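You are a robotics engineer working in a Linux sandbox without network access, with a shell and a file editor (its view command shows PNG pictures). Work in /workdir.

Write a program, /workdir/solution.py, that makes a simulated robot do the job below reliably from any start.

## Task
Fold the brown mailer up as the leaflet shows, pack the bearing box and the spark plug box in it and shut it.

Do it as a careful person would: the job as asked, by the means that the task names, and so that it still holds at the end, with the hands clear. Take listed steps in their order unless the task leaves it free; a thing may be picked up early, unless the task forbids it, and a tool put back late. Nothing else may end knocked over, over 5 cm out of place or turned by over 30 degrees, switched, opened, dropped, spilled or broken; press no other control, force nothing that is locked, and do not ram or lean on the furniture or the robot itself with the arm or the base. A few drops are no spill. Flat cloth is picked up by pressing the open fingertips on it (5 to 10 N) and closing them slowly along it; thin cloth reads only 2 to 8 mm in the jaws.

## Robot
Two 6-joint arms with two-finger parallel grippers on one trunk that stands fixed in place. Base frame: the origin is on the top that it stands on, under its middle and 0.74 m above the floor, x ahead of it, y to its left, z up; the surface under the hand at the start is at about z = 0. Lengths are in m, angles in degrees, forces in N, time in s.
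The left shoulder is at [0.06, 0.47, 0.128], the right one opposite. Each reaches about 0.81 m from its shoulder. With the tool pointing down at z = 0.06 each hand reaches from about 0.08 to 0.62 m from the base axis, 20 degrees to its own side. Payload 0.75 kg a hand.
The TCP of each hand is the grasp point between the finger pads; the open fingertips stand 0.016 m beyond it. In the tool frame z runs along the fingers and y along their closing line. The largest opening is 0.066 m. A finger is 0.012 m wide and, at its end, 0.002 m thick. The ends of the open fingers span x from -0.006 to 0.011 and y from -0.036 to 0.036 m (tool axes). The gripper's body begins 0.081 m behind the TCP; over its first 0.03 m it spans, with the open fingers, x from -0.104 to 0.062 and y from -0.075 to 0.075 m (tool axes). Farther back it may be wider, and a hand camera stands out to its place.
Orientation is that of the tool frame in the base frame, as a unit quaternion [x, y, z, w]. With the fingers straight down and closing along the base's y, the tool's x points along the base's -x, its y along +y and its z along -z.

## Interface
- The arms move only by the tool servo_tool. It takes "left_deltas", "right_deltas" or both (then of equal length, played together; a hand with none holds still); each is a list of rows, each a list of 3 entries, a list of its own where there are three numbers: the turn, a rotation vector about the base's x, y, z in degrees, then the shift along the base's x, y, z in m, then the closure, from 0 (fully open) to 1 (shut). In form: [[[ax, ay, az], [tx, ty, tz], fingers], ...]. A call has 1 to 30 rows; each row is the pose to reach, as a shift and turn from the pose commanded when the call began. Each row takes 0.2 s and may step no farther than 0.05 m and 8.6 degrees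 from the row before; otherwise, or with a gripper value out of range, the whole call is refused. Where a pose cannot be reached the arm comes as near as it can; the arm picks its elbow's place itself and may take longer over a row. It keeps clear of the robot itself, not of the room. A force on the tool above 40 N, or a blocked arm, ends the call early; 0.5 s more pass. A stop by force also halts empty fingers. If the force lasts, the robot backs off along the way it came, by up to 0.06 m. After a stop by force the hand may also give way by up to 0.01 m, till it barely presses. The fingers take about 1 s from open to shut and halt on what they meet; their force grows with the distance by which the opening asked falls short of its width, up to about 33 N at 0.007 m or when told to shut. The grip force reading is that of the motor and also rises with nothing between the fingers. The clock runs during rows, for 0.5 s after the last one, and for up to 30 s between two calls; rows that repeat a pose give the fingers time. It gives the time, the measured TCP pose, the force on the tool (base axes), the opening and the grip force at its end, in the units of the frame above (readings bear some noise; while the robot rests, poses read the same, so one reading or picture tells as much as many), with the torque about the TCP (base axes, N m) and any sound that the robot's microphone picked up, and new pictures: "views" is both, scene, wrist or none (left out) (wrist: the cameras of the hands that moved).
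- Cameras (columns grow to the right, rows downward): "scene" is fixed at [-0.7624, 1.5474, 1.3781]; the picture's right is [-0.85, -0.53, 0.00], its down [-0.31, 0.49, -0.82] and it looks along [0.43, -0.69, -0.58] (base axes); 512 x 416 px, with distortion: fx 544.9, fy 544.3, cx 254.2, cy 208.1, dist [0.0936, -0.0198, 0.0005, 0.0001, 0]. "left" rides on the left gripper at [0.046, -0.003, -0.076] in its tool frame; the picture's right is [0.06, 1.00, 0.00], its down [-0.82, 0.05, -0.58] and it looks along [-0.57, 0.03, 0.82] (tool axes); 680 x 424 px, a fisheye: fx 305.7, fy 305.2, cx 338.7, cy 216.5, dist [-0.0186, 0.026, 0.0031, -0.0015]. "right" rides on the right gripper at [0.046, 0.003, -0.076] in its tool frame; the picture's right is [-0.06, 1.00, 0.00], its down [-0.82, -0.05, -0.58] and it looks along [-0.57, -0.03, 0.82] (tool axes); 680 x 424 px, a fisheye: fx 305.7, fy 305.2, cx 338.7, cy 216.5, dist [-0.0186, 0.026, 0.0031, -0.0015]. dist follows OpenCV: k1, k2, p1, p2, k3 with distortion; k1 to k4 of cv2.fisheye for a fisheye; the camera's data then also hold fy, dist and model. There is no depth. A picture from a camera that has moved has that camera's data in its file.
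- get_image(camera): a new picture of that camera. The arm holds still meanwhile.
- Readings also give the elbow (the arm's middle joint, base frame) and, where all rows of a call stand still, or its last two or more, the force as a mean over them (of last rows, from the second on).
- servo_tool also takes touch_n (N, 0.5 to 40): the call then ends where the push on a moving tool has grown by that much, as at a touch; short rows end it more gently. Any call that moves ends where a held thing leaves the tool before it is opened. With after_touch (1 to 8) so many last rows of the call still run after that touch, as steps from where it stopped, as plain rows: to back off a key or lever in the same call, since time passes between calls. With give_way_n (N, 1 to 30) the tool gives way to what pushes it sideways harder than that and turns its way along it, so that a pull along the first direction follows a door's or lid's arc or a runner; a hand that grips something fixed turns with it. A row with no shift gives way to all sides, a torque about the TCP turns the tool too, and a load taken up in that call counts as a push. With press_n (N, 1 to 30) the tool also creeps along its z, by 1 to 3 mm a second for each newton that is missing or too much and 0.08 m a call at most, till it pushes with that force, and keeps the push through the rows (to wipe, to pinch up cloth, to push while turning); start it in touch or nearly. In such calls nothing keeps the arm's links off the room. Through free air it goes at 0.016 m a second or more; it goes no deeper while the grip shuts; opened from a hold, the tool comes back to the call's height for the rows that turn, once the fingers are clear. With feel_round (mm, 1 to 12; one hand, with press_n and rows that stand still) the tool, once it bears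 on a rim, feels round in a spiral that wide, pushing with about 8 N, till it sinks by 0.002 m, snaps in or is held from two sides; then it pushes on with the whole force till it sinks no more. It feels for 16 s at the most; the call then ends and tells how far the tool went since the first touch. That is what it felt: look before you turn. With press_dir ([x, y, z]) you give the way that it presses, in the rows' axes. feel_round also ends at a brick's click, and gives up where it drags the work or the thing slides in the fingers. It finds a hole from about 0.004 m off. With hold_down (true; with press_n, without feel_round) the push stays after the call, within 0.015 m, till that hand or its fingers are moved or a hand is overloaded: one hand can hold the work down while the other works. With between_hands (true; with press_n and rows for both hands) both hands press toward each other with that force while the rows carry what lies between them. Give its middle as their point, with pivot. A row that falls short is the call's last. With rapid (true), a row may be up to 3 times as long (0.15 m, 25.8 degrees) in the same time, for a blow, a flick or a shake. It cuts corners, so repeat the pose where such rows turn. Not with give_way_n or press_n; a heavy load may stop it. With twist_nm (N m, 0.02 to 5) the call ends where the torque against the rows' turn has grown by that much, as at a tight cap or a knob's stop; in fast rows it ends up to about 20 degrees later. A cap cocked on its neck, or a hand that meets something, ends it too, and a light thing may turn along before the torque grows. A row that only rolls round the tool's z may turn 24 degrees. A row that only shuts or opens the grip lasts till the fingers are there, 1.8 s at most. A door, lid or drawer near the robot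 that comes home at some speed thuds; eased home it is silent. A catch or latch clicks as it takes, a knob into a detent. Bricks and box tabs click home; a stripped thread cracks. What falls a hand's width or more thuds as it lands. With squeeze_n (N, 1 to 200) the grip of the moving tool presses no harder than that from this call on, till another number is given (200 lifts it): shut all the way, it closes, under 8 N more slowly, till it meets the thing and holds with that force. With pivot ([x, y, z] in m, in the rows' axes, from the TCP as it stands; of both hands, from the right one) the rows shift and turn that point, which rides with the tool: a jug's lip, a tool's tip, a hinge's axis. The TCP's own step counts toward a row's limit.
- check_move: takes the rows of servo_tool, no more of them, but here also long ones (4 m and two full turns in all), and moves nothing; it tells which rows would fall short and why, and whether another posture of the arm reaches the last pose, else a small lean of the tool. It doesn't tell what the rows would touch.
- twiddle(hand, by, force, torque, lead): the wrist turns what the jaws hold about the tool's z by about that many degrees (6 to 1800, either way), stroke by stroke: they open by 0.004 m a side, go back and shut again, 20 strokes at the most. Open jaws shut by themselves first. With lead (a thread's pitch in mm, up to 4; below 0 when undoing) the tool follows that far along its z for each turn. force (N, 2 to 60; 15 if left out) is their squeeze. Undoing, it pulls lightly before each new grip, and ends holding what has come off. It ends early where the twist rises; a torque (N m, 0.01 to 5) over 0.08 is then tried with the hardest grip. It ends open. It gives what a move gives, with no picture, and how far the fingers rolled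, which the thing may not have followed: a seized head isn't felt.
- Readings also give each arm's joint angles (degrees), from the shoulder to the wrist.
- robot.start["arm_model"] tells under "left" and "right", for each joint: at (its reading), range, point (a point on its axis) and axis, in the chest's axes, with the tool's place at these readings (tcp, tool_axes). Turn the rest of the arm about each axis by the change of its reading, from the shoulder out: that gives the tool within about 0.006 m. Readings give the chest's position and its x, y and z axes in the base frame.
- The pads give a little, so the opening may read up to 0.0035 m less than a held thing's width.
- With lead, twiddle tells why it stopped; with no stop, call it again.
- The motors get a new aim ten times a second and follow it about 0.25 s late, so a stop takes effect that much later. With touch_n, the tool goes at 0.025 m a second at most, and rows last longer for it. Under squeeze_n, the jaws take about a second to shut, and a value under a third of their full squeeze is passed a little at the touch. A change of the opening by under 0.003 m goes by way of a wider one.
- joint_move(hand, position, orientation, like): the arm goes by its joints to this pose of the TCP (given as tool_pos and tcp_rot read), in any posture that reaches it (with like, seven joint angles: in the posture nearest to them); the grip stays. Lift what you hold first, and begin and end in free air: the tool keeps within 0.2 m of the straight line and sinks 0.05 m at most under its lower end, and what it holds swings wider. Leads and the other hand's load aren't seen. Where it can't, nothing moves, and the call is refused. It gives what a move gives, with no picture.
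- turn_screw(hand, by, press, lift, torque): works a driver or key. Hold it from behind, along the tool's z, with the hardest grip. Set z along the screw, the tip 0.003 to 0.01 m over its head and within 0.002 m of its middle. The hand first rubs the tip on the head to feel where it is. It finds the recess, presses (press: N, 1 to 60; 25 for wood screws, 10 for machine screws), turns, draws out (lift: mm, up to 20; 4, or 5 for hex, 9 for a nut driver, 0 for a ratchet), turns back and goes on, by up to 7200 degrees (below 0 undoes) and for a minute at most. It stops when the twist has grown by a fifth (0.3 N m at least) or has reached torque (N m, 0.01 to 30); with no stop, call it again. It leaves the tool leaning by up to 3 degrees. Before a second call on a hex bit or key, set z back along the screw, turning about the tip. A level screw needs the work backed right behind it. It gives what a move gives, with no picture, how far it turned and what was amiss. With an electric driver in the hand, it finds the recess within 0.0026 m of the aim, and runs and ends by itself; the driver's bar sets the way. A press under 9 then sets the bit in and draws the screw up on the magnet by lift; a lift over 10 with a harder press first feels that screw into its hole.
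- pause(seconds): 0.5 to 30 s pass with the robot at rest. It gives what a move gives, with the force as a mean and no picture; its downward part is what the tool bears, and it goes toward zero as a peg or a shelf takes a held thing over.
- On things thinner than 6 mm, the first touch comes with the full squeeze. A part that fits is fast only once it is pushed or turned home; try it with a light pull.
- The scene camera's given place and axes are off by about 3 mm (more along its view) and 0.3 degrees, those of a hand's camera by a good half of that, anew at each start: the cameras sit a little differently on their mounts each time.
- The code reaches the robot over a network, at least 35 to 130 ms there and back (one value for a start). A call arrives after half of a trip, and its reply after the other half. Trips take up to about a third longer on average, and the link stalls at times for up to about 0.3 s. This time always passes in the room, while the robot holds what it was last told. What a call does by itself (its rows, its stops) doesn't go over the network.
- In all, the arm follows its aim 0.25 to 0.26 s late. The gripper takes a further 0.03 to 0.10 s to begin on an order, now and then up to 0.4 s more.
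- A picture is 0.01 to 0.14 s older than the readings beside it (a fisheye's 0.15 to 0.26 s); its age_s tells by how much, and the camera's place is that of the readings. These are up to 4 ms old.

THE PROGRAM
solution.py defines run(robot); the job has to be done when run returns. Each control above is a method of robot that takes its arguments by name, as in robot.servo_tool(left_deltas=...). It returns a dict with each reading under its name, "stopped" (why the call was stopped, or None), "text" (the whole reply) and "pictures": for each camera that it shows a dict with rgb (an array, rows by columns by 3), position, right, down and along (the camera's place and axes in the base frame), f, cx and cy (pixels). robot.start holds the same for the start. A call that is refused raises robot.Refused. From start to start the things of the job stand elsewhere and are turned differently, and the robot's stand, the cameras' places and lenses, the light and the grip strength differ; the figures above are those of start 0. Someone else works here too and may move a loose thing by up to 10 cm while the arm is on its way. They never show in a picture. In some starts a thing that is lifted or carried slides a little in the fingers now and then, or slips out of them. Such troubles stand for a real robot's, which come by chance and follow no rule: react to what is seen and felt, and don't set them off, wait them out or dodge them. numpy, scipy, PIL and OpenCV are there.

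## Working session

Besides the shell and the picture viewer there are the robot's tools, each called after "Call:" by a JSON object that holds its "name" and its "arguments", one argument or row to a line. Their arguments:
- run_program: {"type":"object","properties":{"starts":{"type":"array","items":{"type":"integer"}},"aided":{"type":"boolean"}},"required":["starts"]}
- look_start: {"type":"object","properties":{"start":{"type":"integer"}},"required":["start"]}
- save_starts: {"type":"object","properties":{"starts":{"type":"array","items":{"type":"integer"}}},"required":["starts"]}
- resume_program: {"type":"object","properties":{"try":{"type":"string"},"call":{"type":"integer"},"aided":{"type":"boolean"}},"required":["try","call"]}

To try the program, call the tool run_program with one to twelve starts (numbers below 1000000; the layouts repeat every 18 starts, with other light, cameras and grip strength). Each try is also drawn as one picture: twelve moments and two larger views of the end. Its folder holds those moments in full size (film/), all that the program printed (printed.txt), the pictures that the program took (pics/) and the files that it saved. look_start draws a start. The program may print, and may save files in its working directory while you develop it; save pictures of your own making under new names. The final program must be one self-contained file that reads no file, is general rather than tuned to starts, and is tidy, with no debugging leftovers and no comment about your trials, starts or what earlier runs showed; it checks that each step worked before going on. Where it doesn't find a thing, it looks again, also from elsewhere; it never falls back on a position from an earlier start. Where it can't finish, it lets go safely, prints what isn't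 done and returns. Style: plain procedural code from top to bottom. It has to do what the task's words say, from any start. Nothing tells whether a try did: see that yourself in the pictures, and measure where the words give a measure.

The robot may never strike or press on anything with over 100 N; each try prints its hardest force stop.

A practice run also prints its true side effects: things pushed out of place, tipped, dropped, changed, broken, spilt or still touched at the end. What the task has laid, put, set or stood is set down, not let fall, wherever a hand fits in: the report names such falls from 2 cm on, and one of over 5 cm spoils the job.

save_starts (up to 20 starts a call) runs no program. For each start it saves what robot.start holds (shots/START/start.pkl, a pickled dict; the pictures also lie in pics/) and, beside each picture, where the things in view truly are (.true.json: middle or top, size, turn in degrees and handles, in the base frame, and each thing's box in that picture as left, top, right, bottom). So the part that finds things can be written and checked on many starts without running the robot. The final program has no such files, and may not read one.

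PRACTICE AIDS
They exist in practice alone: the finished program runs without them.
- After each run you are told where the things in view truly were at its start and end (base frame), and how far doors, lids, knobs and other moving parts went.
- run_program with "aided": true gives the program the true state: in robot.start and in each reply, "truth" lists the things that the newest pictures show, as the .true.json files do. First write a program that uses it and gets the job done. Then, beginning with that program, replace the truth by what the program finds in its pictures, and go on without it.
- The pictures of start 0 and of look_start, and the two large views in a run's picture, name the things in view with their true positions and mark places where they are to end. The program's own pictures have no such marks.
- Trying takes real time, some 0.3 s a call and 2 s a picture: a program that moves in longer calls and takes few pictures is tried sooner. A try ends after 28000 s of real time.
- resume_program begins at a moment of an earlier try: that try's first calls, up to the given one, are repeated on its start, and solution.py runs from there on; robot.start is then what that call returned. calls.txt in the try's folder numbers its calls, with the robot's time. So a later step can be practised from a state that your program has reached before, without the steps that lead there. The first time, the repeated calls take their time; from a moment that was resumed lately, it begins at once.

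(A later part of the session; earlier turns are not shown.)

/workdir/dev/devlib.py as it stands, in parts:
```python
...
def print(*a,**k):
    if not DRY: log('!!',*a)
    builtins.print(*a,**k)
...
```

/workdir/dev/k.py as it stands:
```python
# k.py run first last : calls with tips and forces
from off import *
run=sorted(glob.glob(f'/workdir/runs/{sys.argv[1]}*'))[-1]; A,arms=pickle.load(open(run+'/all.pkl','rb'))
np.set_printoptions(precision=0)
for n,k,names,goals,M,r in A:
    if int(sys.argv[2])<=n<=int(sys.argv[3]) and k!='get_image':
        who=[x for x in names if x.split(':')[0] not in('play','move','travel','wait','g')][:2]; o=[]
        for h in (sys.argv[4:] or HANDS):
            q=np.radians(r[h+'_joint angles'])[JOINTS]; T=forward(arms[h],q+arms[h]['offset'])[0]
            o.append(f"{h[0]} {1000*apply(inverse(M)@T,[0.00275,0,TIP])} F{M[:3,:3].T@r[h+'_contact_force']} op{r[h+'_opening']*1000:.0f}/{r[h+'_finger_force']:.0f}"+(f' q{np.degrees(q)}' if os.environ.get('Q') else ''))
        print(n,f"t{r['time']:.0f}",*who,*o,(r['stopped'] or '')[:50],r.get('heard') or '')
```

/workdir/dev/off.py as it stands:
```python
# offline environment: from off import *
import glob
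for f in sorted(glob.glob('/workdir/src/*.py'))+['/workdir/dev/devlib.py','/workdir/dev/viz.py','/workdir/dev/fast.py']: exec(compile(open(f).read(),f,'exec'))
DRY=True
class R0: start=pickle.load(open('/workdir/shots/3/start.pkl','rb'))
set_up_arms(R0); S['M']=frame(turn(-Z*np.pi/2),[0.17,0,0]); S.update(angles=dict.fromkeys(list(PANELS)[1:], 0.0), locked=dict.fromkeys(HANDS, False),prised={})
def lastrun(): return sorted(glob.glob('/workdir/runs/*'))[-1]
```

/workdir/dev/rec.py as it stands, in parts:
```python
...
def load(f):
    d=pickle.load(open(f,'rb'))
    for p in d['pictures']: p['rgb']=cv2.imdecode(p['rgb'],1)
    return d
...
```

```bash
cd /workdir; ls -d runs/070*; cat runs/070*/log.txt | grep -E "lean (4|15) " | cut -c1-190 | sort -k3,3n -k7,7n | head -40; grep -E "raise_|\.raise" runs/068_start0/log.txt runs/068_start4/log.txt runs/068_start7/log.txt | cut -c15-150 | head -50
```

```text
runs/070_start0
runs/070_start17
runs/070_start3
l lean 4 pitch 0 push 9 down 1 steps [e-0.0 t223,1.8 F6,-2] [e1.5 t223,3.2 F5,-1] [e3.3 t222,5.1 F6,-3] [e3.4 t216,10.6 F-4,-1] [e3.4 t215,14.8 F-4,-1]
l lean 4 pitch 0 push 9 down 3 fast [e0.3 t224,2.4 F10,2] [e3.4 t217,14.9 F-1,1] [e3.4 t217,14.9 F-1,0]
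l lean 4 pitch 7 push 9 down 1 slow [e-0.0 t221,2.0 F2,2] [e9.4 t220,11.4 F0,0] [e9.2 t221,11.2 F-1,-2]
l lean 4 pitch 7 push 9 down 3 fast [e0.3 t224,1.4 F5,3] [e10.6 t223,11.7 F7,-2] [e10.9 t223,11.8 F7,-3]
l lean 4 pitch 7 push 9 down 3 slow [e0.1 t224,1.6 F6,5] [e9.4 t223,10.8 F3,-0] [e9.4 t222,11.0 F4,-1]
r lean 4 pitch 0 push 9 down 1 fast [e0.2 t224,1.0 F12,0] [e11.1 t223,11.9 F5,-0] [e11.2 t223,12.0 F6,-1]
r lean 4 pitch 7 push 9 down 1 steps [e0.7 t225,2.0 F12,0] [e1.3 t225,2.8 F2,-3] [e3.3 t224,4.6 F5,-2] [e6.9 t224,8.2 F4,-2] [e11.3 t223,12.6 F8,2]
l lean 4 pitch 0 push 16 down 1 steps [e0.2 t223,1.3 F14,2] [e1.7 t223,2.9 F11,0] [e3.4 t223,4.9 F12,-0] [e5.3 t223,7.5 F13,-6] [e10.2 t222,12.5 F8,1]
l lean 4 pitch 0 push 16 down 3 slow [e1.0 t222,2.8 F16,4] [e1.7 t208,16.7 F-5,1] [e1.7 t208,16.4 F-3,0]
l lean 4 pitch 7 push 16 down 1 fast [e0.2 t222,1.4 F13,-3] [e11.1 t221,12.0 F12,-1] [e11.3 t221,12.4 F11,-0]
l lean 4 pitch 7 push 16 down 1 fast [e0.3 t221,2.0 F7,3] [e9.4 t220,11.0 F9,-5] [e9.6 t220,11.4 F5,-2]
r lean 4 pitch 0 push 16 down 1 fast [e0.7 t221,1.4 F17,-1] [e8.2 t221,9.7 F14,-5] [e8.3 t220,10.1 F13,-4]
r lean 4 pitch 0 push 16 down 1 fast [e1.0 t223,2.0 F18,1] [e8.8 t222,10.2 F11,-2] [e9.1 t222,10.6 F9,-1]
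r lean 4 pitch 0 push 16 down 1 slow [e0.9 t224,1.4 F19,-0] [e9.2 t223,10.4 F15,-3] [e9.3 t223,10.8 F13,-1]
r lean 4 pitch 0 push 16 down 3 fast [e0.7 t222,1.4 F18,4] [e8.6 t222,10.4 F17,-4] [e9.0 t221,10.8 F16,-4]
r lean 4 pitch 0 push 16 down 3 slow [e0.7 t225,1.1 F18,5] [e9.2 t223,10.6 F12,2] [e9.0 t223,10.9 F15,1]
r lean 4 pitch 7 push 16 down 1 slow [e1.0 t223,1.7 F21,4] [e9.3 t222,9.9 F13,-2] [e9.4 t222,10.2 F8,-0]
r lean 4 pitch 7 push 16 down 3 steps [e1.0 t218,3.7 F16,5] [e1.8 t217,4.3 F12,-2] [e3.7 t217,6.4 F9,-0] [e6.9 t217,9.5 F16,-6] [e1.7 t205,19.7 F-9,-0]
l lean 15 pitch 7 push 9 down 3 steps [e-0.0 t223,2.0 F4,4] [e1.0 t223,3.1 F4,0] [e4.3 t223,6.8 F2,-1] [e3.7 t217,11.0 F-1,-0] [e3.7 t216,14.7 F-2,-0]
r lean 15 pitch 0 push 9 down 1 steps [e0.2 t224,1.3 F8,-3] [e1.1 t224,2.5 F5,1] [e2.6 t224,4.0 F6,-5] [e2.9 t215,14.1 F-2,-2] [e2.9 t213,17.9 F-4,-1]
r lean 15 pitch 0 push 9 down 3 fast [e-0.0 t214,6.0 F-4,5] [e-0.0 t213,16.7 F-8,-1] [e-0.0 t213,16.7 F-7,-1]
r lean 15 pitch 0 push 9 down 3 fast [e0.3 t223,1.7 F5,2] [e10.6 t222,12.7 F1,1] [e10.6 t222,12.7 F2,0]
r lean 15 pitch 0 push 9 down 3 fast [e0.4 t224,1.6 F4,4] [e1.6 t218,13.4 F-0,-5] [e1.6 t217,14.0 F-3,-4]
r lean 15 pitch 7 push 9 down 3 fast [e0.2 t223,2.2 F9,1] [e3.9 t214,16.4 F-5,-1] [e3.9 t214,16.4 F-5,-2]
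l lean 15 pitch 0 push 16 down 1 fast [e0.4 t221,2.6 F8,3] [e11.0 t219,13.7 F3,-2] [e11.1 t219,14.0 F4,-1]
l lean 15 pitch 0 push 16 down 3 fast [e0.5 t224,2.0 F14,0] [e2.3 t213,15.6 F-0,-2] [e2.3 t212,15.8 F-1,-1]
l lean 15 pitch 7 push 16 down 1 steps [e0.9 t223,1.7 F12,1] [e1.8 t224,2.8 F9,-0] [e3.2 t224,4.1 F14,-2] [e6.2 t223,6.9 F10,-1] [e10.9 t222,11.5 F11,-3]
l lean 15 pitch 7 push 16 down 1 steps [e0.9 t223,3.4 F14,2] [e1.9 t222,4.7 F11,-1] [e2.7 t222,5.6 F7,-4] [e2.3 t215,12.1 F-1,-0] [e2.3 t213,16.0 F-4,-3]
l lean 15 pitch 7 push 16 down 3 slow [e0.4 t223,1.5 F16,1] [e9.7 t222,10.3 F12,-2] [e9.9 t222,10.9 F12,-2]
r lean 15 pitch 0 push 16 down 1 fast [e2.7 t219,3.4 F12,-1] [e12.9 t217,13.6 F9,-3] [e13.1 t217,13.7 F12,-1]
r lean 15 pitch 0 push 16 down 1 steps [e-0.0 t208,8.9 F-2,-2] [e-0.0 t207,11.9 F-5,-4] [e-0.0 t206,14.7 F-2,-3] [e-0.0 t207,17.0 F-3,-3] [e-0.0 t208,20.2 F-3,-3]
r lean 15 pitch 7 push 16 down 3 fast [e0.5 t222,2.4 F20,0] [e11.2 t221,13.3 F10,-2] [e11.3 t221,13.6 F11,-2]
r lean 15 pitch 7 push 16 down 3 slow [e0.2 t223,2.2 F18,3] [e9.3 t222,11.4 F9,-1] [e9.5 t222,11.2 F10,-0]
0/log.txt:> fold the front wall raise_front_wall ck 111
0/log.txt:  raise_front_wall n=188 t=505 (210,53,-95) e(-3,-2,1.1) [2% 323/327] fw=88 lid=6? tf=0? lfe=-13 rfe=-13
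0/log.txt:> fold the back wall raise_back_wall ck 188
0/log.txt:  raise_back_wall n=208 t=578 (209,54,-95) e(-4,-2,0.9) [2% 345/360] bw=87? lid=9 lbe=-9 rbe=-8?
0/log.txt:> fold the right outer wall raise_side ck 296
0/log.txt:      .raise 308 [0 0 0 88 87 78 73] tip 76 0 108 F 5 -3 -1 op 30/0 M 2 1 2 t0
0/log.txt:      .raise 311 [0 0 0 88 87 78 73] tip 168 -1 76 F -2 3 -1 op 30/0 M 2 1 2 t0
0/log.txt:      .raise 313 [0 0 0 88 87 78 73] tip 218 7 167 F 0 2 -3 op 30/0 M 2 1 2 t0
0/log.txt:  raise_side n=318 t=944 (252,3,-91) e(-4,-0,0.2) [2% 353/365] 
0/log.txt:> fold the right outer wall raise_side ck 318
0/log.txt:      .raise 330 [0 -1 36 88 87 78 73] tip 76 0 108 F 4 -1 0 op 30/0 M 3 0 2 t0
0/log.txt:      .raise 333 [0 -1 29 88 87 78 73] tip 167 0 76 F -5 6 1 op 30/0 M 3 0 2 t0
0/log.txt:      .raise 335 [0 -1 29 88 87 78 73] tip 218 7 167 F -4 2 -1 op 30/0 M 3 0 2 t0
0/log.txt:  raise_side n=340 t=1005 (252,4,-91) e(-4,-0,0.3) [2% 351/363] rwt=28/-1 riw=2/29
0/log.txt:> fold the right outer wall raise_side ck 340
0/log.txt:      .raise 351 [64 11 61 88 87 78 73] tip 76 0 108 F 3 2 1 op 30/0 M 3 0 2 t0
0/log.txt:      .raise 354 [34 1 33 88 87 78 73] tip 168 -1 74 F -1 -3 -3 op 30/0 M 3 0 2 t0
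0/log.txt:      .raise 356 [34 1 33 88 87 78 73] tip 218 7 166 F -2 3 0 op 30/0 M 3 0 2 t0
0/log.txt:  raise_side n=361 t=1066 (252,4,-91) e(-3,-0,0.4) [2% 350/367] row=31/34 rwt=39/1 riw=-3/33
4/log.txt:> fold the front wall raise_front_wall ck 145
4/log.txt:    bend("front wall", 72, raise_front_wall)
7/log.txt:> fold the front wall raise_front_wall ck 114
7/log.txt:  raise_front_wall n=153 t=417 (207,54,-92) e(4,3,-0.3) [2% 337/342] fw=88 tf=-6? lfe=-12 rfe=-13
7/log.txt:> fold the back wall raise_back_wall ck 153
7/log.txt:  raise_back_wall n=173 t=490 (206,53,-92) e(4,3,-0.0) [2% 376/390] bw=87? tf=-2 lbe=-9 rbe=-9?
7/log.txt:> fold the right outer wall raise_side ck 257
7/log.txt:      .raise 267 [0 0 0 89 89 77 76] tip 76 -1 108 F 2 1 0 op 30/0 M -6 -2 2 t0
7/log.txt:      .raise 270 [0 0 0 88 89 77 76] tip 168 0 76 F -2 2 -3 op 30/0 M -6 -2 2 t0
7/log.txt:      .raise 272 [0 0 0 88 89 77 76] tip 218 6 168 F -1 -3 -5 op 30/0 M -6 -2 2 t0
7/log.txt:  raise_side n=277 t=848 (251,3,-91) e(4,3,0.0) [1% 343/350] 
7/log.txt:> fold the right outer wall raise_side ck 277
7/log.txt:      .raise 288 [1 -1 0 88 89 77 76] tip 75 -1 107 F 1 0 0 op 30/0 M -5 -3 2 t0
7/log.txt:      .raise 291 [1 -1 1 88 89 77 76] tip 169 0 75 F -1 0 -3 op 30/0 M -6 -3 2 t0
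7/log.txt:      .raise 293 [1 -1 1 88 89 77 76] tip 218 7 167 F -1 -1 -3 op 30/0 M -6 -3 2 t0
7/log.txt:  raise_side n=298 t=909 (251,3,-91) e(4,3,0.1) [2% 353/360] 
7/log.txt:> fold the right outer wall raise_side ck 298
7/log.txt:      .raise 309 [0 1 3 88 89 77 76] tip 75 0 107 F 2 -1 -2 op 30/0 M -6 -3 2 t0
7/log.txt:      .raise 312 [0 1 3 88 89 77 76] tip 170 0 74 F 1 -4 -5 op 30/0 M -6 -3 2 t0
7/log.txt:      .raise 314 [0 1 3 88 89 77 76] tip 218 6 167 F -1 -3 -4 op 30/0 M -6 -3 2 t0
7/log.txt:  raise_side n=319 t=970 (251,4,-91) e(4,3,-0.8) [1% 356/359] 
7/log.txt:> fold the right outer wall raise_side ck 319
7/log.txt:      .raise 332 [90 6 7 89 89 77 76] tip 76 0 107 F 4 -1 -1 op 30/0 M -6 -3 2 t0
7/log.txt:      .raise 335 [49 1 3 89 89 77 76] tip 169 0 75 F -3 4 -1 op 30/0 M -6 -3 2 t0
7/log.txt:      .raise 337 [49 1 3 89 89 77 76] tip 218 8 168 F -2 -1 -3 op 30/0 M -6 -3 2 t0
7/log.txt:  raise_side n=342 t=1033 (253,5,-90) e(4,4,-0.5) [1% 343/350] row=49 riw=7/3
7/log.txt:> fold the left outer wall raise_side ck 443
7/log.txt:      .raise 455 [90 6 5 90 90 87 87] tip -76 -1 106 F -3 -2 -1 op 30/0 M -3 -1 2 t0
7/log.txt:      .raise 458 [49 1 1 89 90 87 87] tip -168 -1 75 F 2 1 -1 op 30/0 M -3 -1 2 t0
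7/log.txt:      .raise 460 [49 1 1 89 90 87 87] tip -217 7 168 F 0 -4 -3 op 30/0 M -3 -1 2 t0
7/log.txt:  raise_side n=466 t=1335 (253,5,-91) e(4,3,-0.4) [1% 351/359] low=47
```

```bash
cd /workdir; awk '/raise_side n=466/,0' runs/068_start7/log.txt | cut -c1-130 | head -60; echo; awk '/raise_side n=342/,/raise_side ck 443/' runs/068_start7/log.txt | cut -c1-130 | tail -26; cat runs/068_start7/printed.txt | tail -5; ls runs/068_start7 | grep -v -E "^(rec|ck)_"
```

```text
  raise_side n=466 t=1335 (253,5,-91) e(4,3,-0.4) [1% 351/359] low=47
      .roll_ 474 [78 9 23 89 88 87 87] tip -124 -15 83 F -1 1 1 op 40/0 M -4 -2 2 t0
      .roll_ 476 [90 16 30 90 90 87 87] tip -102 -15 77 F -4 1 2 op 40/0 M -4 -2 2 t0
      .roll_ 478 [90 30 41 90 90 87 87] tip -97 -15 71 F -3 2 2 op 40/0 M -4 -2 2 t0
      .roll_ 480 [86 76 38 89 89 87 87] tip -98 -16 59 F -2 2 3 op 40/0 M -4 -2 2 t0
      .roll_ 482 [88 91 59 89 89 87 87] tip -99 -17 46 F 0 -1 1 op 41/3 M -4 -2 2 t0
      .roll_ 484 [89 97 64 89 89 87 87] tip -100 -17 40 F 10 1 7 op 41/4 M -4 -3 2 t0
      .roll_ 487 [89 94 54 89 89 87 87] tip -84 -14 27 F 5 3 1 op 40/0 M -4 -2 2 t0
      .roll_ 489 [88 93 54 89 89 87 87] tip -80 -14 28 F 2 2 -1 op 33/1 M -4 -3 2 t0
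      .pinch 491 [89 98 60 89 89 87 87] tip -80 -16 11 F -6 -2 -1 op 34/1 M -4 -3 2 t0
      .pinch 493 [89 97 64 89 89 87 87] tip -82 -16 11 F -1 0 2 op 27/8 M -4 -2 2 t0
      .pinch 495 [90 78 89 90 90 87 87] tip -84 -16 12 F 3 1 4 op 22/7 M -4 -2 2 t0
    496  stopped in row 4 (left hand): the held thing left the tool; the commanded pose is now the measured one
      .pinch 499 [90 80 99 90 90 87 87] tip -89 -15 11 F -2 -2 -4 op 15/0 M -3 -2 2 t0
      .pinch 501 [90 80 99 90 90 87 87] tip -89 -16 12 F -3 -2 -6 op 12/0 M -3 -2 2 t0
      .pinch 503 [90 80 99 90 90 87 87] tip -87 -15 16 F 5 1 -3 op 23/0 M -3 -2 2 t0
      .press 505 [90 80 99 90 90 87 87] tip -90 -16 26 F 7 1 -1 op 23/0 M -3 -2 2 t0
      .press 507 [90 81 99 90 90 87 87] tip -90 -16 26 F 0 1 0 op 9/18 M -3 -2 2 t0
      .press 509 [90 82 99 90 90 87 87] tip -90 -16 24 F 5 1 18 op 8/17 M -3 -2 2 t0
      .press 511 [90 82 99 90 90 87 87] tip -90 -16 24 F 6 3 0 op 8/18 M -3 -2 2 t0
      .press 513 [90 82 98 90 90 87 87] tip -90 -16 24 F 5 2 1 op 22/0 M -3 -2 2 t0
      .press 515 [90 82 98 90 90 87 87] tip -88 -15 28 F 3 2 -2 op 22/0 M -3 -2 2 t0
      .press 517 [90 82 99 90 90 87 87] tip -89 -15 28 F -1 -1 0 op 9/17 M -3 -2 2 t0
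      .press 519 [90 82 98 90 90 87 87] tip -90 -15 26 F -4 0 16 op 8/17 M -3 -2 2 t0
      .press 521 [90 82 98 90 90 87 87] tip -89 -15 26 F 4 3 0 op 8/16 M -3 -2 2 t0
      .press 523 [90 82 97 90 90 87 87] tip -89 -15 26 F 3 2 -1 op 22/0 M -3 -2 2 t0
      .press 525 [90 82 97 90 90 87 87] tip -88 -16 29 F 9 2 0 op 22/0 M -3 -2 2 t0
      .press 527 [90 83 98 90 90 87 87] tip -89 -16 29 F 0 0 -1 op 8/22 M -3 -2 2 t0
      .press 529 [90 84 97 90 90 87 87] tip -90 -15 27 F 1 -1 25 op 8/22 M -3 -2 2 t0
      .press 531 [90 84 97 90 90 87 87] tip -89 -15 28 F 2 1 2 op 8/22 M -3 -2 2 t0
      .press 533 [90 84 96 90 90 87 87] tip -89 -15 28 F 3 2 1 op 22/0 M -3 -2 2 t0
      .press 535 [90 84 96 90 90 87 87] tip -90 -15 29 F 0 1 -1 op 22/0 M -3 -2 2 t0
      .press 537 [90 84 96 90 90 87 87] tip -90 -15 29 F 1 0 0 op 8/20 M -3 -2 2 t0
      .press 539 [90 84 96 90 90 87 87] tip -89 -15 28 F -5 -3 21 op 8/20 M -4 -2 2 t0
      .press 541 [90 84 96 90 90 87 87] tip -90 -15 28 F 0 1 0 op 8/20 M -3 -1 2 t0
      .press 543 [90 84 95 90 90 87 87] tip -89 -15 28 F 5 3 0 op 22/0 M -4 -1 2 t0
      .press 545 [90 84 95 90 90 87 87] tip -88 -15 31 F 4 2 1 op 22/0 M -4 -1 2 t0
      .press 547 [90 84 96 90 90 87 87] tip -89 -15 30 F 4 2 3 op 9/6 M -3 -1 2 t0
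      .press 549 [90 85 96 90 90 87 87] tip -91 -18 15 F 11 3 7 op 9/6 M -4 -2 2 t0
      .press 551 [90 85 96 90 90 87 87] tip -91 -19 15 F 5 2 0 op 9/6 M -5 -2 2 t0
      .press 553 [90 85 95 90 90 87 87] tip -91 -19 15 F 5 2 0 op 22/0 M -5 -2 2 t0
      .press 555 [90 85 95 90 90 87 87] tip -89 -15 28 F 2 2 -3 op 45/0 M -5 -2 2 t0
      .press 557 [90 85 95 90 90 87 87] tip -88 -15 118 F 7 2 -1 op 45/0 M -5 -2 2 t0
  lock_side n=564 t=1468 (254,9,-92) e(3,3,0.2) [2% 331/357] lbe=82/90 low=84/90 lwt=76/85 liw=88/95
> lock the left side lock_side ck 564
      .roll_ 574 [90 85 95 90 90 87 86] tip -122 -15 83 F 1 1 1 op 40/0 M -5 -2 2 t0
      .roll_ 576 [90 85 95 90 90 87 86] tip -100 -17 78 F 0 1 2 op 40/0 M -5 -2 2 t0
      .roll_ 578 [90 85 95 90 90 87 86] tip -96 -19 69 F 0 -1 0 op 40/0 M -5 -2 2 t0
      .roll_ 580 [90 85 95 90 90 87 86] tip -98 -20 56 F 0 0 -1 op 40/0 M -5 -2 2 t0
      .roll_ 582 [90 85 95 90 90 87 86] tip -103 -20 41 F -6 -2 -2 op 40/0 M -5 -2 2 t0
      .roll_ 584 [90 85 95 90 90 87 86] tip -103 -19 34 F 4 -1 0 op 41/2 M -5 -2 2 t0
      .roll_ 587 [90 85 95 90 90 87 86] tip -88 -16 22 F 6 4 0 op 40/0 M -5 -2 2 t0
      .roll_ 589 [90 85 95 90 90 87 86] tip -80 -15 27 F 2 3 -3 op 33/0 M -5 -2 2 t0
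      .pinch 591 [90 85 95 90 90 87 86] tip -81 -15 11 F -3 -1 1 op 33/0 M -5 -2 2 t0
      .pinch 593 [90 85 95 90 90 87 86] tip -84 -15 9 F 0 0 0 op 26/0 M -5 -2 2 t0
      .pinch 595 [90 85 94 90 90 87 86] tip -87 -16 9 F 0 0 0 op 20/0 M -5 -2 2 t0
      .pinch 597 [90 85 94 90 90 87 86] tip -90 -16 6 F -3 -1 -3 op 16/0 M -5 -2 2 t0
      .pinch 599 [90 85 94 90 90 87 86] tip -91 -17 5 F 2 0 -4 op 12/1 M -5 -2 2 t0
      .pinch 601 [90 85 94 90 90 87 86] tip -90 -16 8 F 1 1 -4 op 22/0 M -5 -2 2 t0
      .press 603 [90 85 94 90 90 87 86] tip -90 -15 26 F -2 0 -4 op 22/0 M -5 -2 2 t0

      .roll_ 386 [90 25 12 90 90 88 87] tip 103 -15 78 F -1 0 4 op 39/0 M -4 -4 2 t0
      .roll_ 388 [90 46 12 90 90 88 87] tip 97 -15 73 F 1 3 4 op 40/1 M -4 -4 2 t0
      .roll_ 390 [87 93 11 89 89 88 87] tip 98 -16 59 F 4 1 3 op 40/0 M -4 -4 2 t0
      .roll_ 392 [89 98 41 89 89 88 87] tip 98 -16 49 F -7 2 7 op 40/3 M -4 -4 2 t0
      .roll_ 394 [89 98 62 89 89 88 87] tip 100 -17 41 F -5 0 4 op 41/5 M -4 -4 2 t0
      .roll_ 397 [89 97 54 89 89 88 87] tip 87 -14 26 F -9 2 3 op 40/1 M -4 -4 2 t0
      .roll_ 399 [89 94 52 89 89 88 87] tip 80 -14 29 F -2 2 0 op 33/0 M -4 -4 2 t0
      .pinch 409 [89 98 58 89 89 88 87] tip 79 -15 12 F 0 -1 3 op 33/1 M -3 -4 2 t0
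      .pinch 411 [89 98 63 90 89 88 87] tip 82 -15 12 F 7 -3 1 op 27/8 M -3 -4 2 t0
      .pinch 413 [90 80 87 90 90 88 87] tip 85 -15 13 F 1 -1 4 op 22/9 M -3 -4 2 t0
    414  stopped in row 4 (right hand): the held thing left the tool; the commanded pose is now the measured one
      .pinch 417 [90 71 104 90 90 88 87] tip 89 -15 13 F 9 -4 -2 op 15/2 M -3 -4 2 t0
    418  stopped in row 4 (right hand): the held thing left the tool; the commanded pose is now the measured one
      .pinch 421 [90 69 109 90 90 88 87] tip 91 -15 12 F -3 3 -1 op 12/0 M -3 -4 2 t0
      .pinch 423 [90 69 109 90 90 88 87] tip 87 -14 15 F -6 3 -1 op 22/0 M -3 -4 2 t0
      .press 425 [90 69 109 90 90 88 87] tip 89 -14 27 F -14 6 0 op 22/0 M -3 -4 2 t0
      .press 427 [90 70 110 90 90 87 87] tip 91 -13 26 F -5 2 -1 op 8/14 M -3 -4 2 t0
    428 click, click 
      .press 429 [90 80 100 90 90 87 87] tip 91 -14 23 F -2 3 14 op 9/14 M -3 -4 2 t0
      .press 431 [90 80 100 90 90 87 87] tip 91 -14 24 F 3 0 0 op 9/14 M -3 -4 2 t0
      .press 433 [90 80 99 90 90 87 87] tip 91 -13 25 F -1 1 -2 op 22/0 M -3 -4 2 t0
      .press 435 [90 80 99 90 90 87 87] tip 90 -15 27 F -9 4 -2 op 45/0 M -3 -4 2 t0
      .press 437 [90 80 99 90 90 87 87] tip 89 -15 118 F 6 -3 -8 op 45/0 M -3 -4 2 t0
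  lock_side n=443 t=1272 (251,3,-91) e(5,3,-0.7) [2% 355/361] row=90 rwt=83 riw=97
> lock the left side lock_side ck 443
> fold the left outer wall raise_side ck 443
fold the back wall: stopped in row 7 (left hand): the force on the tool passed its limit at 40 N (the readings are from after the stop); the commanded pose is now the measured one
Not done, with all that follows it: lock the left side
all.pkl
calls.txt
film
film.png
log.txt
pics
printed.txt
solution.py
```

```bash
cd /workdir/dev; python3 - <<'E'
from off import *
A,arms=pickle.load(open('/workdir/runs/068_start7/all.pkl','rb'))
for n,k,names,goals,M,r in A:
    if 494<=n<=499 or n==428: print(n,k,{a:b for a,b in r.items() if not a.startswith(('left','right','chest'))})
E
cd ..; for s in 2 8; do grep -E "click|\.pinch|\.press" runs/068_start$s/log.txt | cut -c1-100 | head -64 | awk '{print $1,$2,$3,$4,$5,$6}' | tr '\n' ';'; echo; done; grep -h -B2 -A1 click runs/06[0-7]*/log.txt | cut -c1-120 | head -40
```

```text
428 servo_tool {'stopped': None, 'time': 1250.9, 'heard': 'click, click', 'stops so far': '1, the hardest at 40 N'}
494 servo_tool {'stopped': None, 'time': 1385.1, 'stops so far': '1, the hardest at 40 N'}
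495 get_image {'stopped': None, 'taken': ''}
496 servo_tool {'stopped': 'stopped in row 4 (left hand): the held thing left the tool; the commanded pose is now the measured one', 'time': 1386.4, 'stops so far': '1, the hardest at 40 N', 'stopped in row 4 (left hand)': 'the held thing left the tool; the commanded pose is now the measured one'}
497 servo_tool {'stopped': None, 'time': 1388.2, 'stops so far': '1, the hardest at 40 N'}
498 servo_tool {'stopped': None, 'time': 1389.8, 'stops so far': '1, the hardest at 40 N'}
499 get_image {'stopped': None, 'taken': ''}
.pinch 445 [89 82 76 89;.pinch 447 [89 83 82 89;.pinch 449 [89 79 90 89;.pinch 453 [90 70 106 90;.pinch 455 [90 70 108 90;.pinch 457 [89 68 102 89;.press 459 [89 71 102 89;.press 461 [90 70 110 90;.press 463 [90 72 108 90;.press 465 [90 72 108 90;.press 467 [90 72 107 90;.press 469 [90 72 107 90;.press 471 [90 72 108 90;.press 473 [90 76 104 90;.press 475 [90 76 104 90;.press 477 [90 76 103 90;.press 479 [90 76 103 90;.press 481 [90 76 104 90;.press 483 [90 78 102 90;.press 485 [90 78 102 90;.press 487 [90 78 102 90;.press 489 [90 78 102 90;.press 491 [90 78 102 90;492 click, click   ;.press 493 [90 80 100 90;.press 495 [90 80 100 90;.press 497 [90 79 100 90;.press 499 [90 79 100 90;.press 501 [90 79 100 90;.pinch 568 [89 92 65 90;.pinch 570 [89 93 70 90;.pinch 572 [89 80 88 90;.pinch 574 [90 71 103 90;.pinch 578 [90 79 101 90;.pinch 580 [90 79 101 90;.press 582 [90 79 101 90;.press 584 [90 80 101 90;585 click, click   ;.press 586 [90 82 99 90;.press 588 [90 82 99 90;.press 590 [90 82 98 90;.press 592 [90 82 98 90;.press 594 [90 82 98 90;
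.pinch 404 [89 98 59 89;.pinch 406 [89 96 66 89;.pinch 408 [90 78 90 90;411 click, click   ;.pinch 412 [90 80 99 90;.pinch 414 [90 80 99 90;.pinch 416 [90 80 99 90;.press 418 [90 80 99 90;.press 420 [90 81 99 90;.press 422 [90 82 99 90;.press 424 [90 82 99 90;.press 426 [90 82 98 90;.press 428 [90 82 98 90;.press 430 [90 82 98 90;.pinch 488 [89 98 60 89;.pinch 490 [89 93 70 89;.pinch 494 [89 76 96 89;.pinch 498 [90 80 99 90;499 click, click   ;.pinch 500 [90 82 98 90;.pinch 502 [90 82 97 90;.press 504 [90 82 97 90;.press 506 [90 82 98 90;.press 508 [90 82 98 90;.press 510 [90 82 98 90;.press 512 [90 83 97 90;.press 514 [90 83 97 90;.press 516 [90 83 97 90;
```

```bash
cd /workdir; head -24 runs/068_start0/log.txt | cut -c1-170; cd dev; Q=1 python3 k.py 068_start0 34 42 left | cut -c1-200;  cd ..; grep -n -B1 -A2 "40 N\|limit at" runs/068_start[2-8]/log.txt | grep -E "!!" | cut -c1-130
```

```text
    find_boxes bb 15 (245,-218,8) e(1,3,1) [0.0, 0.88, 0.96]
    find_boxes spb 19 (18,258,42) e(-7,8,9) [0.6, 0.88]
> move the bearing box aside put_aside ck 19
    look_at_box bb 21 (246,-217,8) e(2,4,1) [0.96]
    look_at_box bb 33 (209,-346,-0) e(3,3,1) [0.95]
> move the spark plug box aside put_aside ck 33
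    look_at_box spb 35 (22,253,34) e(-3,3,1) [0.95]
    look_at_box spb 37 (22,252,34) e(-3,2,1) [0.95]
    39  stopped in row 6 (left hand): the force on the tool passed its limit at 54 N (the readings are from after the 
!! move the spark plug box aside: stopped in row 6 (left hand): the force on the tool passed its limit at 54 N (the readings are from after the stop); the commanded pose 
  carry_out n=48 t=97 (186,45,-96) e(-3,-1,0.7) [2% 326/327] 
> move the spark plug box aside put_aside ck 48
    look_at_box spb 50 NOT FOUND [0.55]
    find_boxes spb 54 (72,248,37) e(-3,0,2) [0.86]
    look_at_box spb 57 (72,251,36) e(-3,3,1) [0.95]
    look_at_box spb 59 (72,251,36) e(-3,3,1) [0.95]
    look_at_box spb 71 (210,345,-0) e(-4,3,1) [0.93]
> fold the back wall start_back_wall ck 71
  slide_blank n=81 t=180 (115,52,-91) e(-3,-1,0.2) [2% 297/298] 
  lift_edge n=96 t=223 (112,53,-92) e(-3,-1,0.8) [3% 156/156] lid=5
  start_back_wall n=111 t=266 (113,52,-92) e(-2,-1,0.8) [2% 274/277] bw=33 lid=10
> fold the front wall raise_front_wall ck 111
  slide_blank n=121 t=292 (204,51,-91) e(-3,-1,0.4) [2% 289/295] bw=30?
  lift_edge n=137 t=344 (206,52,-92) e(-4,-2,1.1) [3% 137/139] tf=-3?
34 t74 pick_up:1376 carry:1393 l [-179. -204.  102.] F[-1. -1. -1.] op66/0 q[110. -12. 125.  -3.  76. -29.]  
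36 t75 pick_up:1376 carry:1393 l [-176. -202.  101.] F[-2.  1. -3.] op66/0 q[110. -12. 126.  -5.  75. -35.]  
38 t78 pick_up:1380 carry:1393 l [-184. -191.   32.] F[ 5. -3.  1.] op44/0 q[108.  -6. 135.  -6.  59. -35.]  
39 t79 pick_up:1382 carry:1393 l [-184. -191.   19.] F[ 1. -2.  3.] op45/0 q[108.  -5. 137.  -6.  55. -33.] stopped in row 6 (left hand): the force on the too 
40 t80 withdraw:1008 carry_out:1548 l [-183. -191.   23.] F[-2. -0. -3.] op45/0 q[108.  -6. 137.  -6.  56. -34.]  
41 t82 withdraw:1009 carry_out:1548 l [-184. -191.   22.] F[ 6. -3.  1.] op55/0 q[108.  -6. 137.  -6.  56. -34.]  
42 t85 withdraw:1010 carry_out:1548 l [-172. -208.  130.] F[ 3. -3.  0.] op55/0 q[112. -14. 122.  -5.  79. -34.]  
runs/068_start2/log.txt:13:!! turn the blank round: stopped in row 18 (right hand): the force on the tool passed its limit at 40 N
runs/068_start2/log.txt:21:!! fold the back wall: stopped in row 6 (left hand): the force on the tool passed its limit at 40 N (th
runs/068_start3/log.txt:92:!! lock the right side: stopped in row 11 (right hand): the force on the tool passed its limit at 40 N 
runs/068_start3/log.txt:101:!! lock the right side: stopped in row 3 (right hand): the force on the tool passed its limit at 50 N 
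runs/068_start4/log.txt:10:!! turn the blank round: stopped in row 9 (left hand): the force on the tool passed its limit at 40 N (
runs/068_start4/log.txt:19:!! fold the back wall: stopped in row 6 (left hand): the force on the tool passed its limit at 40 N (th
runs/068_start5/log.txt:13:!! turn the blank round: stopped in row 8 (left hand): the force on the tool passed its limit at 40 N (
runs/068_start5/log.txt:22:!! fold the back wall: stopped in row 7 (left hand): the force on the tool passed its limit at 40 N (th
runs/068_start5/log.txt:72:!! lock the right side: stopped in row 8 (right hand): the force on the tool passed its limit at 45 N (
runs/068_start5/log.txt:76:!! lock the right side: stopped in row 12 (right hand): the force on the tool passed its limit at 40 N 
runs/068_start5/log.txt:80:!! lock the right side: stopped in row 12 (right hand): the force on the tool passed its limit at 40 N 
runs/068_start5/log.txt:90:!! lock the right side: stopped in row 3 (right hand): the force on the tool passed its limit at 44 N (
runs/068_start5/log.txt-92-!! Not done, with all that follows it: lock the right side
runs/068_start7/log.txt:10:!! fold the back wall: stopped in row 7 (left hand): the force on the tool passed its limit at 40 N (th
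runs/068_start8/log.txt:17:!! fold the back wall: stopped in row 6 (left hand): the force on the tool passed its limit at 40 N (th
```

```bash
cd /workdir/dev; sed -n 8,12p ../runs/068_start7/log.txt | cut -c1-150; Q=1 python3 k.py 068_start7 60 76 | cut -c1-220; sed -n 7,11p ../runs/068_start4/log.txt | cut -c1-150
```

```text
  slide_blank n=63 t=151 (114,47,-90) e(3,4,-0.6) [2% 298/301] 
    71  stopped in row 7 (left hand): the force on the tool passed its limit at 40 N (the readings are from after the 
!! fold the back wall: stopped in row 7 (left hand): the force on the tool passed its limit at 40 N (the readings are from after the stop); the comman
  carry_out n=82 t=200 (111,50,-91) e(3,4,-0.6) [2% 298/299] 
> fold the back wall start_back_wall ck 82
60 t144 go:1070 slide_blank:1077 l [-220.  -25.   59.] F[-1. -1. -2.] op0/25 q[  77.  -21.  143.    2.   49. -111.] r [ 61. 162.  54.] F[-2.  1. -4.] op0/24 q[  57.   20.   94.   13.   57. -133.]  
61 t151 take_pictures:809 look:822 l [-133.   31.  181.] F[3. 0. 1.] op66/0 q[ 74. -12. 109.  -1.  84. -25.] r [216.  35. 190.] F[-4.  2. -1.] op66/0 q[ 70. -17. 113.  12.  71. -28.]  
64 t156 hold_down:959 start_back_wall:1144 l [-80.  19. 127.] F[ 2. -0.  7.] op0/25 q[ 88.  -3. 112. -21.  69.  57.] r [211.  27. 191.] F[-3.  2. -2.] op66/0 q[ 70. -17. 113.  12.  71. -28.]  
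65 t161 hold_down:959 start_back_wall:1144 l [-23. -30.  90.] F[-5.  2. -4.] op0/25 q[101.   4. 115. -38.  57. 128.] r [211.  27. 191.] F[-2.  2. -1.] op66/0 q[ 70. -17. 113.  12.  71. -28.]  
66 t163 hold_down:960 start_back_wall:1144 l [ 5.  9. 14.] F[0. 0. 1.] op0/25 q[ 94.  16. 115. -46.  43. 133.] r [211.  27. 191.] F[-3.  2.  0.] op66/0 q[ 70. -17. 113.  12.  71. -28.]  
67 t166 hold_down:962 start_back_wall:1144 l [ 8. 12.  5.] F[ 2.  1. 21.] op0/25 q[ 94.  18. 115. -47.  42. 135.] r [211.  27. 191.] F[-2.  0.  0.] op66/0 q[ 70. -17. 113.  12.  71. -28.]  
68 t169 prise_up:1108 lift_edge:1123 l [ 8. 12.  4.] F[ 2.  2. 19.] op0/24 q[ 94.  18. 115. -47.  42. 135.] r [ 95. 206.  76.] F[ 11. -10.  -3.] op30/0 q[ 51.  34.  66.  20.  84. -19.]  
69 t172 prise_up:1109 lift_edge:1123 l [ 8. 12.  4.] F[ 2.  1. 20.] op0/25 q[ 94.  18. 115. -47.  42. 135.] r [ 95. 207.  10.] F[1. 1. 1.] op30/0 q[ 51.  38.  71.  20.  75. -21.]  
70 t175 prise_up:1111 lift_edge:1123 l [ 8. 12.  4.] F[ 2. -1. 20.] op0/25 q[ 94.  18. 115. -47.  42. 135.] r [ 94. 200.   3.] F[ 4. 13.  5.] op31/5 q[ 52.  38.  73.  20.  74. -21.]  
71 t176 prise_up:1112 lift_edge:1123 l [ 9. 10.  6.] F[ 3. -1.  0.] op0/0 q[ 94.  18. 115. -48.  42. 135.] r [ 96. 197.   4.] F[ 12. -10.  -2.] op30/0 q[ 53.  37.  75.  18.  72. -20.] stopped in row 7 (left hand): the fo
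72 t179 take_up_again:200 l [ 7. 10.  4.] F[ 3. -3. 15.] op0/0 q[ 94.  18. 115. -47.  42. 134.] r [ 96. 197.   3.] F[11. -9. -1.] op30/0 q[ 53.  37.  75.  18.  72. -20.]  
73 t180 withdraw:1008 carry_out:1548 l [ 8. 11. 10.] F[ 4. -2. -1.] op0/0 q[ 94.  17. 115. -46.  43. 133.] r [ 96. 197.   4.] F[10. -9. -0.] op30/0 q[ 53.  37.  75.  18.  72. -20.]  
74 t182 withdraw:1009 carry_out:1548 l [ 9. 11. 10.] F[ 7. -1.  2.] op25/0 q[ 94.  17. 115. -47.  42. 134.] r [ 96. 197.   4.] F[ 8. -7. -1.] op30/0 q[ 53.  37.  75.  18.  72. -20.]  
75 t185 withdraw:1010 carry_out:1548 l [-24. -38. 101.] F[ 5. -2. -0.] op25/0 q[103.   3. 114. -38.  59. 127.] r [ 95. 198.   4.] F[ 7. -6. -1.] op30/0 q[ 53.  37.  75.  18.  72. -20.]  
76 t186 withdraw:1008 carry_out:1548 l [-24. -38. 101.] F[ 5. -1.  0.] op25/0 q[103.   3. 114. -38.  59. 127.] r [ 93. 198.  10.] F[ 9. -7. -4.] op30/0 q[ 53.  37.  74.  18.  73. -20.]  
> turn the blank round place ck 36
  slide_blank n=47 t=104 (201,-36,42) e(0,1,0.2) [2% 285/291] 
    53  stopped in row 9 (left hand): the force on the tool passed its limit at 40 N (the readings are from after the 
!! turn the blank round: stopped in row 9 (left hand): the force on the tool passed its limit at 40 N (the readings are from after the stop); the comm
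  carry_out n=63 t=144 (150,-51,-0) e(2,2,-0.1) [2% 230/256] liw=-5? rfe=96/0
```

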